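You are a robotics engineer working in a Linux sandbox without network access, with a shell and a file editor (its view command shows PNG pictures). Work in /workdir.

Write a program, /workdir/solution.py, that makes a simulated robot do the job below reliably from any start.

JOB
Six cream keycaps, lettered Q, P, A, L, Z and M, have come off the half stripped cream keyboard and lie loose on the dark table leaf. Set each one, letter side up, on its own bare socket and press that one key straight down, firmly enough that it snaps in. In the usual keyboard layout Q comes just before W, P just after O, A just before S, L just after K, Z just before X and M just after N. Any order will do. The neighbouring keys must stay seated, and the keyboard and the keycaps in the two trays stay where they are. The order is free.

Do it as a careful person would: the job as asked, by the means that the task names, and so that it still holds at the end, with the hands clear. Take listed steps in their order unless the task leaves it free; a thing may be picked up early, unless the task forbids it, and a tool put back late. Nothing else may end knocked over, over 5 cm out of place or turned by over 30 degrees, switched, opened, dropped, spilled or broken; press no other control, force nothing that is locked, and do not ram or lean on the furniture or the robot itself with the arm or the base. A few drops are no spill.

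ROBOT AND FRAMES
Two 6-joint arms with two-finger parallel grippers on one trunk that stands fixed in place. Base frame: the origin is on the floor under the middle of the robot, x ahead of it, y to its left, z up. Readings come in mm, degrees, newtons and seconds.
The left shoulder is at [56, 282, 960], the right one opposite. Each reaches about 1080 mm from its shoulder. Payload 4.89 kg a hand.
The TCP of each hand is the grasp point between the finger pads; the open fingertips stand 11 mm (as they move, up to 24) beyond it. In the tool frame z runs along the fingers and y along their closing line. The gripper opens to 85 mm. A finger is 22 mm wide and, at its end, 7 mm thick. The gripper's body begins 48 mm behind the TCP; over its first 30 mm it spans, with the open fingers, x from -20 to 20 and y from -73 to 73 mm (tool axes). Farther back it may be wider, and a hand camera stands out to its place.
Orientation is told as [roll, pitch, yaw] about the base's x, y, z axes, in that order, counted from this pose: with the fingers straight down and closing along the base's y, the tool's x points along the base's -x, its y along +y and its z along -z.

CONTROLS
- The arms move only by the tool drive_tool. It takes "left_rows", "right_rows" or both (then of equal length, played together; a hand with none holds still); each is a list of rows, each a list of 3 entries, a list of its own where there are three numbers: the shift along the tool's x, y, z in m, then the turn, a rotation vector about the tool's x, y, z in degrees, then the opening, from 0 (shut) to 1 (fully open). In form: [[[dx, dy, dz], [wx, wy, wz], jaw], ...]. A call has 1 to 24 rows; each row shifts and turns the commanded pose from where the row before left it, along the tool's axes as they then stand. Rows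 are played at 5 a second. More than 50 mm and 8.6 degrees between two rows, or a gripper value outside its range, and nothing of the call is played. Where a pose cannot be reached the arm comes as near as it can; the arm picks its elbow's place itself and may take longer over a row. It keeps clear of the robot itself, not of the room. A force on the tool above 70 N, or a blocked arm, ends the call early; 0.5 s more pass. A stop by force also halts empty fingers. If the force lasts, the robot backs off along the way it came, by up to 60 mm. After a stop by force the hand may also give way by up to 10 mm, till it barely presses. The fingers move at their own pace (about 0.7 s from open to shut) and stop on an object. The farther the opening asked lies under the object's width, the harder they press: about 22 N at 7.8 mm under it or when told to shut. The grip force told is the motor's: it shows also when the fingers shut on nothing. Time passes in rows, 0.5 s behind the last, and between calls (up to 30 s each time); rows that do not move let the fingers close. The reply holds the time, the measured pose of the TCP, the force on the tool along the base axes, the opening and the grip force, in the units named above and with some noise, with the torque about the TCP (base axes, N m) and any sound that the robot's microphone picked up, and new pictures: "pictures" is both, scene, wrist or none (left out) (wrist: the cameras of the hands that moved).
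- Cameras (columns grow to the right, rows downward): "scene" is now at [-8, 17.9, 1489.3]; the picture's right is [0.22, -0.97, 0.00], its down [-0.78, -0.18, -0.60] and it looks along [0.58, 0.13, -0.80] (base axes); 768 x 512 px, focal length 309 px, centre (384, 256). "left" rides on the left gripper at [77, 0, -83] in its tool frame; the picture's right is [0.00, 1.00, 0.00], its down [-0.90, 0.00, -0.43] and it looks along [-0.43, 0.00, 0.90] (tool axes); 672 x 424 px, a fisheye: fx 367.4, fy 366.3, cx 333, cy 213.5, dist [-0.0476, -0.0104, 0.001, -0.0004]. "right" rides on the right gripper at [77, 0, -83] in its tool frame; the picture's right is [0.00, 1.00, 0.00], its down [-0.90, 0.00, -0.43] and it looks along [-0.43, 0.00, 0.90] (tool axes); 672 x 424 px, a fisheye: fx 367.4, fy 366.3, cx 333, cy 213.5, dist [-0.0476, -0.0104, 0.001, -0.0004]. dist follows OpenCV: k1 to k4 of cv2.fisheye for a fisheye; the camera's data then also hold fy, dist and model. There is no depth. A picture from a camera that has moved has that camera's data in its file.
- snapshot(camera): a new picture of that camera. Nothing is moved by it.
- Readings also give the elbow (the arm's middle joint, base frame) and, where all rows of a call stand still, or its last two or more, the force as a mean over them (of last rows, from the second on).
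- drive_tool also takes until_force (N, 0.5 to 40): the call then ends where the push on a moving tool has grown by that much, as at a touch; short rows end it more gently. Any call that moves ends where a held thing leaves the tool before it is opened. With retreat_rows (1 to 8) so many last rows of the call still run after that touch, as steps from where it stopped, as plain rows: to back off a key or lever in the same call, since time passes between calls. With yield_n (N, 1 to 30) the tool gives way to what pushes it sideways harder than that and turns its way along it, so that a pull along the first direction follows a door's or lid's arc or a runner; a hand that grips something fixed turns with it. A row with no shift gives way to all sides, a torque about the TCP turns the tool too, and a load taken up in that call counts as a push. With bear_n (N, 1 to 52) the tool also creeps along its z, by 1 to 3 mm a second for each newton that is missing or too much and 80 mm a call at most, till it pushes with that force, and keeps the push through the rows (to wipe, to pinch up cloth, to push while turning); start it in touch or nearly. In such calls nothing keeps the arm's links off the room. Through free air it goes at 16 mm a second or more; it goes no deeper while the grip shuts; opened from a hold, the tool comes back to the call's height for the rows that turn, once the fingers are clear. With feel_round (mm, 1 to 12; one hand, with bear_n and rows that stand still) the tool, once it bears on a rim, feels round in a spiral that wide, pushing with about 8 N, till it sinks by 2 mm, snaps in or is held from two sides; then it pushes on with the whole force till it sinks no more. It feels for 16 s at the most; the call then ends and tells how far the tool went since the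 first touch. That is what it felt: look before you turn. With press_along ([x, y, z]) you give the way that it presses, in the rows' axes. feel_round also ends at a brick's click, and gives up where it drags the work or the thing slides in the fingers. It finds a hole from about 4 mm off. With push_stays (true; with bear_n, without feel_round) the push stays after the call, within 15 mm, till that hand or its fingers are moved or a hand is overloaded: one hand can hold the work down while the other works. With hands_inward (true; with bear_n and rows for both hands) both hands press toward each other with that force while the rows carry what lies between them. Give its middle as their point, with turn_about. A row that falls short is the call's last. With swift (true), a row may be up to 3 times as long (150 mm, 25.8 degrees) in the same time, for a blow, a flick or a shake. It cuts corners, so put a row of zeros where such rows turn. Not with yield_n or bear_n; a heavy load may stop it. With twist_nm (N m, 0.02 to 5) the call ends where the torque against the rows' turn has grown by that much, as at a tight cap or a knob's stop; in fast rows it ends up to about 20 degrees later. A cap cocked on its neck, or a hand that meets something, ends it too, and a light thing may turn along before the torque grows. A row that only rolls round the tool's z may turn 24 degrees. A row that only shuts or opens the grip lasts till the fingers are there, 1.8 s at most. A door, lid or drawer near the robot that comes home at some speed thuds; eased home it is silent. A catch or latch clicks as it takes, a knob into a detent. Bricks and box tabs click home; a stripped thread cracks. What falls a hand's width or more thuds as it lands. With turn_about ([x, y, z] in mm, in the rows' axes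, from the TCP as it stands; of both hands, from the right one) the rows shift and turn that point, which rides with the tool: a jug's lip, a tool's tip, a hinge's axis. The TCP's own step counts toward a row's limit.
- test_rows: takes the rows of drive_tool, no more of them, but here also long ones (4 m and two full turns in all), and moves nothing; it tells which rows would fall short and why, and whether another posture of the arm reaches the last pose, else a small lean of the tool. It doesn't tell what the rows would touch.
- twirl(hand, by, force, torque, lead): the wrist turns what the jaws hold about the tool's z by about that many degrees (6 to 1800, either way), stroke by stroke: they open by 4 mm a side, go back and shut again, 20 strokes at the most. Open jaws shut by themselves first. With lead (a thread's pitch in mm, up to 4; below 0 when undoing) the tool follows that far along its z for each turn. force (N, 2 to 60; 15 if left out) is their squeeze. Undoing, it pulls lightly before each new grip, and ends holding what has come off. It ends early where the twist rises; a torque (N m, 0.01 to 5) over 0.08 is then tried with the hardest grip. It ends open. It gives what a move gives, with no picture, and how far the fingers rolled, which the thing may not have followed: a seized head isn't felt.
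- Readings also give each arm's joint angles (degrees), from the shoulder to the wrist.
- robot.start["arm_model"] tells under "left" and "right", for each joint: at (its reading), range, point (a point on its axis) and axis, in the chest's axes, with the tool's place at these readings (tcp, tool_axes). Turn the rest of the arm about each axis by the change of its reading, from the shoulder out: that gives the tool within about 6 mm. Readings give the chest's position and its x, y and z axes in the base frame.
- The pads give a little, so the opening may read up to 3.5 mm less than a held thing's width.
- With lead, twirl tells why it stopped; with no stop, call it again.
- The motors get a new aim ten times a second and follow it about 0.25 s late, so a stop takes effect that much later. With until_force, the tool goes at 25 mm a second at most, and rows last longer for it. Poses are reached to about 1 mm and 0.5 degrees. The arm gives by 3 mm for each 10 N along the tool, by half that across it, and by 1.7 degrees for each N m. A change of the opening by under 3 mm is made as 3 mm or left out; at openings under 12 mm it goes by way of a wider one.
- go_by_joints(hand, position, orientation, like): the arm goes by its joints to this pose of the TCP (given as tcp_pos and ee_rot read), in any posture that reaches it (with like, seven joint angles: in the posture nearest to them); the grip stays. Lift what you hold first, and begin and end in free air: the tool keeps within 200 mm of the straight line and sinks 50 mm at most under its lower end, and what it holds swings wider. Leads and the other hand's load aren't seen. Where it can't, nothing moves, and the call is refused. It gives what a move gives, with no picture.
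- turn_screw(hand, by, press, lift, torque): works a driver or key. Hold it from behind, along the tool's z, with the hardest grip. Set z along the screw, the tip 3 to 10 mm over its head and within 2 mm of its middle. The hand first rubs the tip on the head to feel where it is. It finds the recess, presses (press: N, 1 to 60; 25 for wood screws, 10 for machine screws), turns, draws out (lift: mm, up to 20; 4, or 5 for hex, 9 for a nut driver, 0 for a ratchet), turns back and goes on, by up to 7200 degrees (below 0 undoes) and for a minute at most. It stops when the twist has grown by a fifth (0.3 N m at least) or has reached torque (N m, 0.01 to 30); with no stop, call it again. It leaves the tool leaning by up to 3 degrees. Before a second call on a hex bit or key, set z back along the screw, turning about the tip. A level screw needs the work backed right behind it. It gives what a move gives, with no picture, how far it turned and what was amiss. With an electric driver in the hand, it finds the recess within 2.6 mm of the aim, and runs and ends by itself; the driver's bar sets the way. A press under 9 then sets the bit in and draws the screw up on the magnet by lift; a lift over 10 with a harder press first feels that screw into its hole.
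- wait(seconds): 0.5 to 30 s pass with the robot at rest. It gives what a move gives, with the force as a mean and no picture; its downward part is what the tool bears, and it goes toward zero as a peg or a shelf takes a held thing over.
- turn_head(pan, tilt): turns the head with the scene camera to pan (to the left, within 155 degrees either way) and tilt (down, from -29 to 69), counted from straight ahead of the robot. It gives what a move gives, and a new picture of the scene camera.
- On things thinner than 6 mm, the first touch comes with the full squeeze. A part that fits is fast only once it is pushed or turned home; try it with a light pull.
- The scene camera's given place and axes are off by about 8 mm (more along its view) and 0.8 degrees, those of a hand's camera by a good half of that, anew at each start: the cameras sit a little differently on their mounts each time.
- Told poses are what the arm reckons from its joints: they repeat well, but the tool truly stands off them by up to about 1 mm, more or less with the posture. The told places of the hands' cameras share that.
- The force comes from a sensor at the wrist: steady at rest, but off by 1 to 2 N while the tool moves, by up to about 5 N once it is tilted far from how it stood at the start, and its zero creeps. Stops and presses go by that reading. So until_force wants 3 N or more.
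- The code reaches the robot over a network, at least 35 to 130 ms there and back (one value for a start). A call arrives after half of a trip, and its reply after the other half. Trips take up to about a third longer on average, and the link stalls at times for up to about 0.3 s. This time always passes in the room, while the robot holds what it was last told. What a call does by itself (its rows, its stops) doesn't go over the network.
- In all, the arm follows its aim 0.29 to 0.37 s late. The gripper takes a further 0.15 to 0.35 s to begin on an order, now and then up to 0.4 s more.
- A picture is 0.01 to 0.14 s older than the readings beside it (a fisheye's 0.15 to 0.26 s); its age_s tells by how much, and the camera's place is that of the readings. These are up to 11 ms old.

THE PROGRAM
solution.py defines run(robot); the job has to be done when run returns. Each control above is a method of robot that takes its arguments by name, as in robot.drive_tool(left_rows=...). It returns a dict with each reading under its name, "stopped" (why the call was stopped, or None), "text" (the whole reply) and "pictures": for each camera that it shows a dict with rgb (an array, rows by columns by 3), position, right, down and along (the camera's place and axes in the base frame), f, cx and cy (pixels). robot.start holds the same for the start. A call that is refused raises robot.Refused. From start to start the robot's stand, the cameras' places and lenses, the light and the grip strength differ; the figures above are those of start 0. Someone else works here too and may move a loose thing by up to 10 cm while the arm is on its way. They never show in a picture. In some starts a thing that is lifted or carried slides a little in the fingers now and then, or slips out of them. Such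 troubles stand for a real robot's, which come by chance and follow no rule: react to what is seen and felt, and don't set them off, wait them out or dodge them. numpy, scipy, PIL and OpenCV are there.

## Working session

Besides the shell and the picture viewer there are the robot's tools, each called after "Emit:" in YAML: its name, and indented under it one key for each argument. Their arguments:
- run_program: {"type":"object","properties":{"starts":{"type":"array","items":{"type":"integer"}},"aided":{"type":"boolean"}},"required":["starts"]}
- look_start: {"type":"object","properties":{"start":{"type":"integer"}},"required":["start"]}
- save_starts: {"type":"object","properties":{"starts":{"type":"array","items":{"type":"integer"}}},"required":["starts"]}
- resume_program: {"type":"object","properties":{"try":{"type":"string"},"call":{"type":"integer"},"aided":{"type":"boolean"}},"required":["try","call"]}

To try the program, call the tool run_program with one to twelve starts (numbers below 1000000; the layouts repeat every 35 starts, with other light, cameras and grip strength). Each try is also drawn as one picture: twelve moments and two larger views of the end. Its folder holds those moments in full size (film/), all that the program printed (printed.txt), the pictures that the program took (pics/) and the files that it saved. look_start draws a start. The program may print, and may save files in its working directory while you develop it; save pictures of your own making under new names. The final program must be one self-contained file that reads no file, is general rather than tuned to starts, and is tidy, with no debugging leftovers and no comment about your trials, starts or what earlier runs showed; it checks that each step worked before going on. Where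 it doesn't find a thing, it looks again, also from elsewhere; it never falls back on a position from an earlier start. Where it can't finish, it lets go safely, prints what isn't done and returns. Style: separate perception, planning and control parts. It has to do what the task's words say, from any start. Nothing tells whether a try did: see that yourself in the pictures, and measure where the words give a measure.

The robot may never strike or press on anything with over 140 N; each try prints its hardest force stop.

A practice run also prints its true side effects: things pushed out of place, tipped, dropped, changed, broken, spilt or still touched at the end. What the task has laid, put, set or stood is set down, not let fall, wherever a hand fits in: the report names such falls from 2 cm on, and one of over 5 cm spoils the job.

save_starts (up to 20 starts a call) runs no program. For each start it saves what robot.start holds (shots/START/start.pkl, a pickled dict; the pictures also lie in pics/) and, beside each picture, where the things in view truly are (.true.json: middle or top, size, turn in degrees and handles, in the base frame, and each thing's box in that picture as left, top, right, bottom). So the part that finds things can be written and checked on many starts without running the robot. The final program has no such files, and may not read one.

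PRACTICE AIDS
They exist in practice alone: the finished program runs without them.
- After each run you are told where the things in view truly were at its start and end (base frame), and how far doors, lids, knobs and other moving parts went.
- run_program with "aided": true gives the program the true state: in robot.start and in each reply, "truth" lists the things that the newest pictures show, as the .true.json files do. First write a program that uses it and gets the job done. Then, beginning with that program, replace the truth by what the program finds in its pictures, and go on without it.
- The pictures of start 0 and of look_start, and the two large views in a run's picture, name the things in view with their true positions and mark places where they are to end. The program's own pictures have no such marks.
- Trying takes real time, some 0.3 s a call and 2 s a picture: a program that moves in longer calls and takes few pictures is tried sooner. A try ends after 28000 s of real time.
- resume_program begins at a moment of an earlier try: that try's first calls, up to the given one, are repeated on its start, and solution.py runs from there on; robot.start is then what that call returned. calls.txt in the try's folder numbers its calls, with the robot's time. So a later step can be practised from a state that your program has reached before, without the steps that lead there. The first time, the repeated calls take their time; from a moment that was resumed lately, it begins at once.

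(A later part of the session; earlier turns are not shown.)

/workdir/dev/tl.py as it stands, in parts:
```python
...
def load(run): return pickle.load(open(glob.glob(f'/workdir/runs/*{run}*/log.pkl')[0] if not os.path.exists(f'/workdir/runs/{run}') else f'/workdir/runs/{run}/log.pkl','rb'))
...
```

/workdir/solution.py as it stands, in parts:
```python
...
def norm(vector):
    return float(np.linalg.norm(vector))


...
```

View /workdir/runs/035_start1313/film.png

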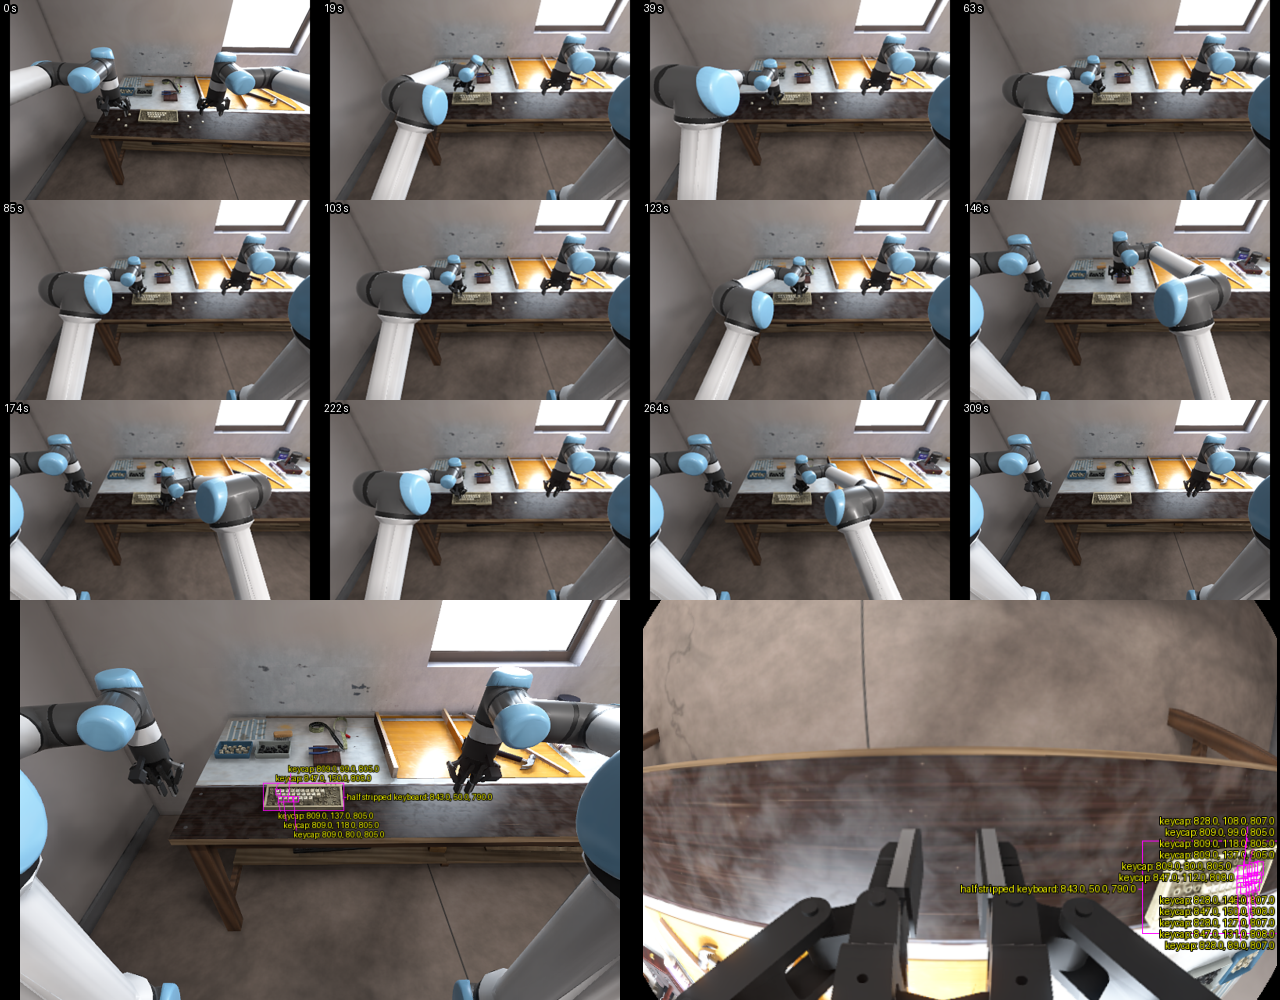

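```bash
cd /workdir && ls runs | tail -8; for s in 1313 2718 4242; do echo == $s; cat runs/035_start$s/printed.txt; ls runs/035_start$s runs/035_start$s/pics | head -80 | tr '\n' ' '; echo; done; ls dev | head -80; head -30 runs/035_start1313/calls.txt | cut -c1-220
```

```text
033_start410
033_start451
033_start470
033_start509
034_start410
035_start1313
035_start2718
035_start4242
== 1313
All caps are seated.
runs/035_start1313: calls.txt film film.png pics printed.txt solution.py  runs/035_start1313/pics: 000_left.json 000_left.png 000_right.json 000_right.png 000_scene.json 000_scene.png 003_scene.json 003_scene.png 004_left.json 004_left.png 005_left.json 005_left.png 007_left.json 007_left.png 008_left.json 008_left.png 009_left.json 009_left.png 011_left.json 011_left.png 012_left.json 012_left.png 014_left.json 014_left.png 015_left.json 015_left.png 017_left.json 017_left.png 021_left.json 021_left.png 024_left.json 024_left.png 028_left.json 028_left.png 032_left.json 032_left.png 044_left.json 044_left.png 046_left.json 046_left.png 049_left.json 049_left.png 055_left.json 055_left.png 059_left.json 059_left.png 071_left.json 071_left.png 073_left.json 073_left.png 076_left.json 076_left.png 082_left.json 082_left.png 086_left.json 086_left.png 099_left.json 099_left.png 101_right.json 101_right.png 103_right.json 103_right.png 104_right.json 104_right.png 105_right.json 105_right.png 106_right.json 106_right.png 108_right.json 108_right.png 109_right.json 
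== 2718
All caps are seated.
runs/035_start2718: calls.txt film film.png pics printed.txt solution.py  runs/035_start2718/pics: 000_left.json 000_left.png 000_right.json 000_right.png 000_scene.json 000_scene.png 003_scene.json 003_scene.png 004_left.json 004_left.png 006_left.json 006_left.png 007_left.json 007_left.png 008_left.json 008_left.png 010_left.json 010_left.png 011_left.json 011_left.png 013_left.json 013_left.png 015_left.json 015_left.png 016_left.json 016_left.png 018_left.json 018_left.png 022_left.json 022_left.png 025_left.json 025_left.png 029_left.json 029_left.png 033_left.json 033_left.png 046_left.json 046_left.png 047_left.json 047_left.png 050_left.json 050_left.png 057_left.json 057_left.png 061_left.json 061_left.png 073_left.json 073_left.png 075_left.json 075_left.png 078_left.json 078_left.png 084_left.json 084_left.png 088_left.json 088_left.png 099_left.json 099_left.png 102_right.json 102_right.png 103_right.json 103_right.png 105_right.json 105_right.png 106_right.json 106_right.png 107_right.json 107_right.png 108_right.json 108_right.png 110_right.json 
== 4242
All caps are seated.
runs/035_start4242: calls.txt film film.png pics printed.txt solution.py  runs/035_start4242/pics: 000_left.json 000_left.png 000_right.json 000_right.png 000_scene.json 000_scene.png 003_scene.json 003_scene.png 004_left.json 004_left.png 006_left.json 006_left.png 007_left.json 007_left.png 008_left.json 008_left.png 010_left.json 010_left.png 011_left.json 011_left.png 013_left.json 013_left.png 015_left.json 015_left.png 016_left.json 016_left.png 018_left.json 018_left.png 022_left.json 022_left.png 025_left.json 025_left.png 029_left.json 029_left.png 033_left.json 033_left.png 047_left.json 047_left.png 048_left.json 048_left.png 052_left.json 052_left.png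 056_left.json 056_left.png 060_left.json 060_left.png 072_left.json 072_left.png 074_left.json 074_left.png 077_left.json 077_left.png 081_left.json 081_left.png 083_left.json 083_left.png 089_right.json 089_right.png 090_right.json 090_right.png 092_right.json 092_right.png 093_right.json 093_right.png 094_right.json 094_right.png 095_right.json 095_right.png 097_right.json 097_right.png 098_right.json 
V.pkl
W.pkl
base.py
build.sh
cal.pkl
e1.py
ends.png
ends.py
ends2.py
exp_head.py
exp_head2.py
faults.py
foot.py
geo.py
grips.py
letters.pkl
m.png
m2.png
mkexp.py
mont.py
rings.py
scatter.py
scatter2.py
seats.py
slips.py
solution_v15_final.py
solution_v33_final.py
stat.py
steps.py
summ.py
sv.py
t1.py
t10.py
t11.py
t12.py
t13.py
t14.py
t15.py
t16.py
t17.py
t18.py
t19.py
t2.py
t20.py
t21.py
t22.py
t3.py
t4.py
t5.py
t6.py
t7.py
t8.py
t9.py
tl.py
x_drop.py
x_go.py
x_roll.py
1 1.9 s drive_tool
2 3.5 s drive_tool
3 4.6 s turn_head
4 9.3 s drive_tool
5 12.1 s drive_tool
6 14.0 s drive_tool
7 16.2 s drive_tool
8 18.6 s drive_tool
9 22.0 s drive_tool
10 27.2 s drive_tool
11 30.4 s drive_tool
12 32.8 s drive_tool
13 35.3 s drive_tool
14 37.6 s drive_tool
15 39.0 s drive_tool
16 40.7 s drive_tool
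17 40.8 s test_rows
18 41.0 s test_rows
19 42.4 s drive_tool
20 44.3 s drive_tool
21 46.0 s drive_tool
22 50.8 s drive_tool
23 52.4 s drive_tool
24 54.0 s drive_tool
25 55.4 s drive_tool
26 57.0 s drive_tool
27 58.4 s drive_tool
28 60.1 s drive_tool
29 61.3 s drive_tool
30 62.6 s drive_tool
```

```bash
cd /workdir && cat dev/seats.py; echo ------; cat dev/ends2.py; echo ------; cat runs/034_start410/printed.txt | head -60; echo -----; sed -n 90,125p runs/033_start410/calls.txt
```

```text
exec(open('/workdir/dev/tl.py').read())
for d in sorted(glob.glob(f'/workdir/runs/{sys.argv[1]}*')):
    L=load(os.path.basename(d));out=[];heard=[];mx=0;pre=[]
    for k,n,a,r in L:
        if k=='call' and n=='drive_tool':
            if r.get('heard'): heard.append(str(r['heard']))
            h='left' if 'left_rows' in a else 'right';mx=max(mx,norm(r.get(h+'_mean force',r[h+'_contact_force'])))
        if k=='fn' and n=='see_on_socket':
            s,c=un(r);o=s.inverse()@c
            (out if a[2]==0 else pre).append(f"{a[1]}{norm(o.p[:2]):.1f}/{o.heading:.0f}")
    print(os.path.basename(d)[4:],'pre',' '.join(pre),'| post',' '.join(out),'|',{h:heard.count(h) for h in set(heard)},f'F{mx:.0f}',sum(k=='enter' and n=='slide' for k,n,a,r in L))
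------
import glob,sys,cv2,json,os,numpy as np
rows=[]
for d in sorted(glob.glob(f'/workdir/runs/{sys.argv[1]}*')):
    fs=[f for f in sorted(glob.glob(f'{d}/pics/*.png')) if 'scene' not in f];ims=[]
    P=[np.array(json.load(open(f[:-4]+'.json'))['position']) for f in fs];N=[int(os.path.basename(f)[:3]) for f in fs]
    for i in range(1,len(fs)):
        if np.linalg.norm(P[i]-P[i-1])<4 and N[i]-N[i-1]>5: ims.append(cv2.imread(fs[i])[::-1,::-1][118:228,266:406].copy())
    print(d[-3:],len(ims),end='; ')
    im=np.hstack((ims+[np.zeros_like(ims[0])]*6)[:6]);cv2.putText(im,d.split('start')[-1],(2,106),0,.5,(0,255,255),2);rows.append(im)
cv2.imwrite('/workdir/dev/ends.png',np.vstack([np.hstack(rows[i:i+2]) for i in range(0,len(rows),2)]))
------
[789.1, -329.2, 809.3] 24.8
ask 13.00 o 14.0 f 3.9 t 225.0 
True
ask 25.00 o 24.5 f 0.0 t 227.0 
ask 13.00 o 13.5 f 4.0 t 228.7 
True
ask 25.00 o 25.5 f 0.2 t 230.3 
ask 13.00 o 13.5 f 0.2 t 232.0 
ask 17.40 o 17.5 f 0.1 t 233.4 
ask 12.40 o 13.5 f 3.5 t 234.9 
True
ask 25.00 o 25.2 f 0.1 t 236.7 
-----
90 181.7 s drive_tool
91 183.2 s drive_tool
92 184.9 s drive_tool
93 185.1 s test_rows
94 185.4 s test_rows
95 186.9 s drive_tool
96 188.9 s drive_tool
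97 190.7 s drive_tool
98 192.8 s drive_tool
99 194.4 s drive_tool
100 195.7 s drive_tool
101 197.5 s drive_tool
102 198.8 s drive_tool
103 200.6 s drive_tool
104 201.9 s drive_tool
105 203.7 s drive_tool
106 205.0 s drive_tool
107 206.4 s drive_tool
108 207.7 s drive_tool
109 209.7 s drive_tool
110 211.1 s drive_tool
111 212.4 s drive_tool
112 214.8 s drive_tool
113 217.3 s drive_tool
114 219.3 s drive_tool
115 219.5 s test_rows
116 219.7 s test_rows
117 221.3 s drive_tool
118 223.3 s drive_tool
119 225.0 s drive_tool
120 230.6 s drive_tool
121 231.7 s drive_tool
122 233.4 s drive_tool
123 235.3 s drive_tool
124 236.9 s drive_tool
125 238.6 s drive_tool
```

```bash
cd /workdir && python - <<'E'
import glob,cv2,json,os,numpy as np
rows=[]
for d in sorted(glob.glob('/workdir/runs/035*')):
    fs=[f for f in sorted(glob.glob(f'{d}/pics/*.png')) if 'scene' not in f];ims=[]
    P=[np.array(json.load(open(f[:-4]+'.json'))['position']) for f in fs];N=[int(os.path.basename(f)[:3]) for f in fs]
    for i in range(1,len(fs)):
        if np.linalg.norm(P[i]-P[i-1])<4 and N[i]-N[i-1]>5: ims.append(cv2.resize(cv2.imread(fs[i])[::-1,::-1][118:228,266:406].copy(),None,fx=1.8,fy=1.8,interpolation=cv2.INTER_CUBIC))
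    print(d,len(ims))
    im=np.hstack((ims+[np.zeros_like(ims[0])]*6)[:6]);cv2.putText(im,d.split('start')[-1],(2,190),0,.6,(0,255,255),2);rows.append(im)
cv2.imwrite('/workdir/dev/ends035.png',np.vstack(rows))
E
for s in 1313 2718 4242; do cmp runs/035_start$s/solution.py solution.py && echo same; done; grep -n "def pinch" -A42 solution.py
```

```text
/workdir/runs/035_start1313 6
/workdir/runs/035_start2718 6
/workdir/runs/035_start4242 6
same
same
same
1092:    def pinch(self, width):
1093-        """Close the fingers lightly on a thing of about this width; whether they hold it."""
1094-        asked, overshot = width - 2.0, False
1095-        for attempt in range(7):
1096-            if attempt:
1097-                self.set_jaw(asked + 5)
1098-            self.set_jaw(asked)
1099-            force = self.read("finger_force")
1100-            if force > LIGHT_GRIP[1]:
1101-                asked, overshot = max(asked + 0.25, self.read("opening") - 0.9), True
1102-            elif force >= LIGHT_GRIP[0] / (1 + overshot) or asked < 7:
1103-                break
1104-            else:
1105-                asked -= 0.25 if self.holding else 0.6 * (attempt + 1)
1106-        return self.holding
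1107-
1108-    def feel(self, depth, force=3.0):
1109-        """Creep down until the hand touches; the fingertips' place then, or None."""
1110-        if self.travel([self.aim.plus(-UP * depth)], stride=0.8, still=0, until_force=force):
1111-            return None
1112-        return self.tips
1113-
1114-    def press_to_snap(self, top):
1115-        """Push on a cap whose top is at the frame `top`, harder and harder, until it snaps."""
1116-        idle, heard = self.force, len(self.sounds)
1117-        goal = self.aim.along(z=top.inverse()(self.tips)[2] + 3 * GIVE_ALONG)
1118-        for _ in range(int(HARDEST_PRESS * GIVE_ALONG) + 4):
1119-            if not self.travel([goal], stride=1.5):
1120-                break
1121-            push = (self.force - idle) @ -self.aim.R
1122-            if any("snap" in sound for sound in self.sounds[heard:]):
1123-                return True
1124-            if push[2] > HARDEST_PRESS or top.inverse()(self.tips)[2] > 1.5:
1125-                break
1126-            goal = self.aim.along(*-0.7 * GIVE_ACROSS * push[:2], 1.0)
1127-        return False
1128-
1129-
1130-# ---------------------------------------------------------------------------------------------
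1131-# The job
1132-# ---------------------------------------------------------------------------------------------
1133-
1134-MOST_ROUNDS = 36
```

View /workdir/dev/ends035.png

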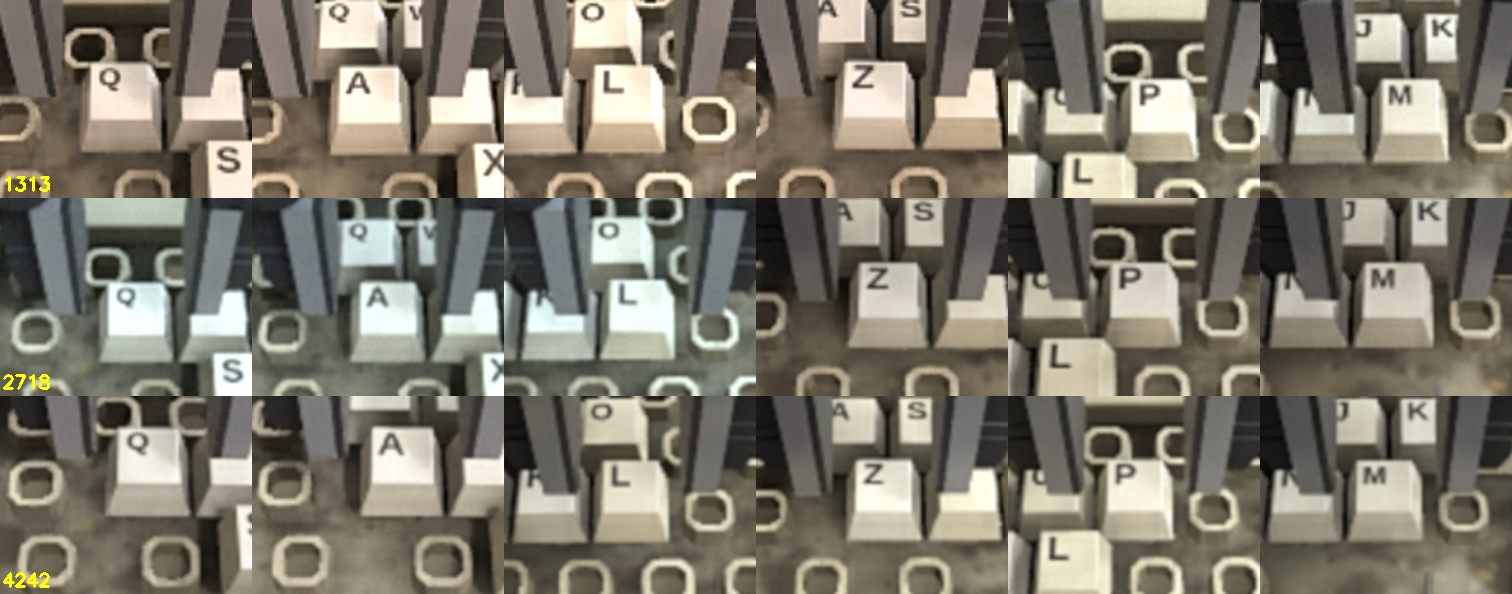

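```bash
cd /workdir && python - <<'E'
import glob,json,os,numpy as np
for d in sorted(glob.glob('/workdir/runs/035*')):
    fs=[f for f in sorted(glob.glob(f'{d}/pics/*.json')) if 'scene' not in f and 'true' not in f]
    print(os.path.basename(d),len(fs))
    out=[]
    for f in fs:
        p=json.load(open(f))['position']
        if p[2]<960: out.append(f"{os.path.basename(f)[:5]}({p[0]:.0f},{p[1]:.0f},{p[2]:.0f})")
    print('  ',' '.join(out))
E
cmp dev/solution_v33_final.py solution.py && echo final-in-place
```

```text
035_start1313 56
   007_l(739,82,910) 008_l(732,67,941) 009_l(732,87,941) 017_l(650,155,890) 021_l(663,279,940) 024_l(653,281,904) 028_l(760,150,916) 032_l(759,151,926) 044_l(759,151,926) 046_l(722,348,940) 049_l(713,350,904) 055_l(742,146,915) 059_l(740,146,925) 071_l(741,146,925) 073_l(783,279,939) 076_l(773,281,904) 082_l(741,-6,914) 086_l(740,-6,924) 099_l(740,-5,924) 103_r(744,18,959) 104_r(742,17,904) 105_r(735,33,935) 106_r(736,12,935) 108_r(804,-38,955) 109_r(804,114,955) 113_r(650,-52,892) 117_r(662,-178,942) 120_r(652,-179,904) 123_r(650,8,898) 125_r(650,8,898) 131_l(659,4,942) 134_l(649,8,904) 140_l(722,139,912) 143_l(721,138,923) 154_l(722,138,922) 157_r(722,-277,941) 160_r(712,-280,905) 165_r(760,-18,918) 168_r(759,-19,928) 179_r(758,-18,927) 180_r(782,-180,941) 183_r(772,-178,905) 188_r(722,25,913) 191_r(721,25,924) 202_r(721,25,923)
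035_start2718 52
   006_l(749,29,950) 007_l(747,29,896) 008_l(740,13,926) 010_l(740,33,927) 011_l(809,84,947) 013_l(809,-67,947) 018_l(650,105,889) 022_l(663,228,940) 025_l(653,231,904) 029_l(761,101,916) 033_l(759,101,926) 046_l(760,101,926) 047_l(723,299,940) 050_l(713,300,904) 057_l(742,96,914) 061_l(741,96,923) 073_l(741,97,924) 075_l(784,229,939) 078_l(774,231,904) 084_l(741,-56,912) 088_l(741,-56,923) 099_l(740,-56,922) 105_r(741,-32,908) 106_r(735,-17,938) 107_r(735,-37,938) 108_r(804,-88,959) 110_r(805,63,959) 114_r(649,-106,891) 118_r(662,-234,941) 121_r(652,-230,905) 128_r(723,86,912) 132_r(721,86,922) 143_r(720,87,922) 144_r(722,-331,941) 147_r(712,-329,905) 154_r(759,-72,917) 158_r(758,-72,926) 169_r(758,-71,926) 170_r(782,-233,941) 173_r(772,-230,905) 178_r(721,-28,913) 181_r(721,-28,923) 192_r(721,-28,922)
035_start4242 56
   007_l(744,-26,917) 008_l(738,-41,948) 010_l(738,-20,948) 018_l(650,54,890) 022_l(663,179,940) 025_l(653,182,905) 029_l(760,50,916) 033_l(758,50,926) 047_l(758,50,925) 048_l(724,248,940) 052_l(714,250,905) 056_l(741,46,915) 060_l(739,46,925) 072_l(740,46,925) 074_l(784,178,940) 077_l(773,180,904) 081_l(650,-4,897) 083_l(650,-4,897) 090_r(747,-81,958) 092_r(745,-80,904) 093_r(738,-65,935) 094_r(739,-86,935) 095_r(808,-136,955) 097_r(808,16,956) 101_r(648,-155,892) 105_r(659,-7,942) 108_r(649,-4,906) 114_r(740,-107,916) 118_r(739,-106,925) 129_r(739,-106,925) 130_r(662,-282,942) 133_r(652,-280,906) 138_r(720,38,913) 142_r(720,38,923) 153_r(719,38,924) 154_r(724,-383,941) 157_r(712,-378,906) 162_r(759,-120,919) 165_r(757,-120,926) 176_r(757,-120,927) 178_r(783,-282,942) 181_r(772,-277,906) 185_r(721,-77,914) 189_r(720,-76,923) 200_r(719,-78,924)
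final-in-place
```

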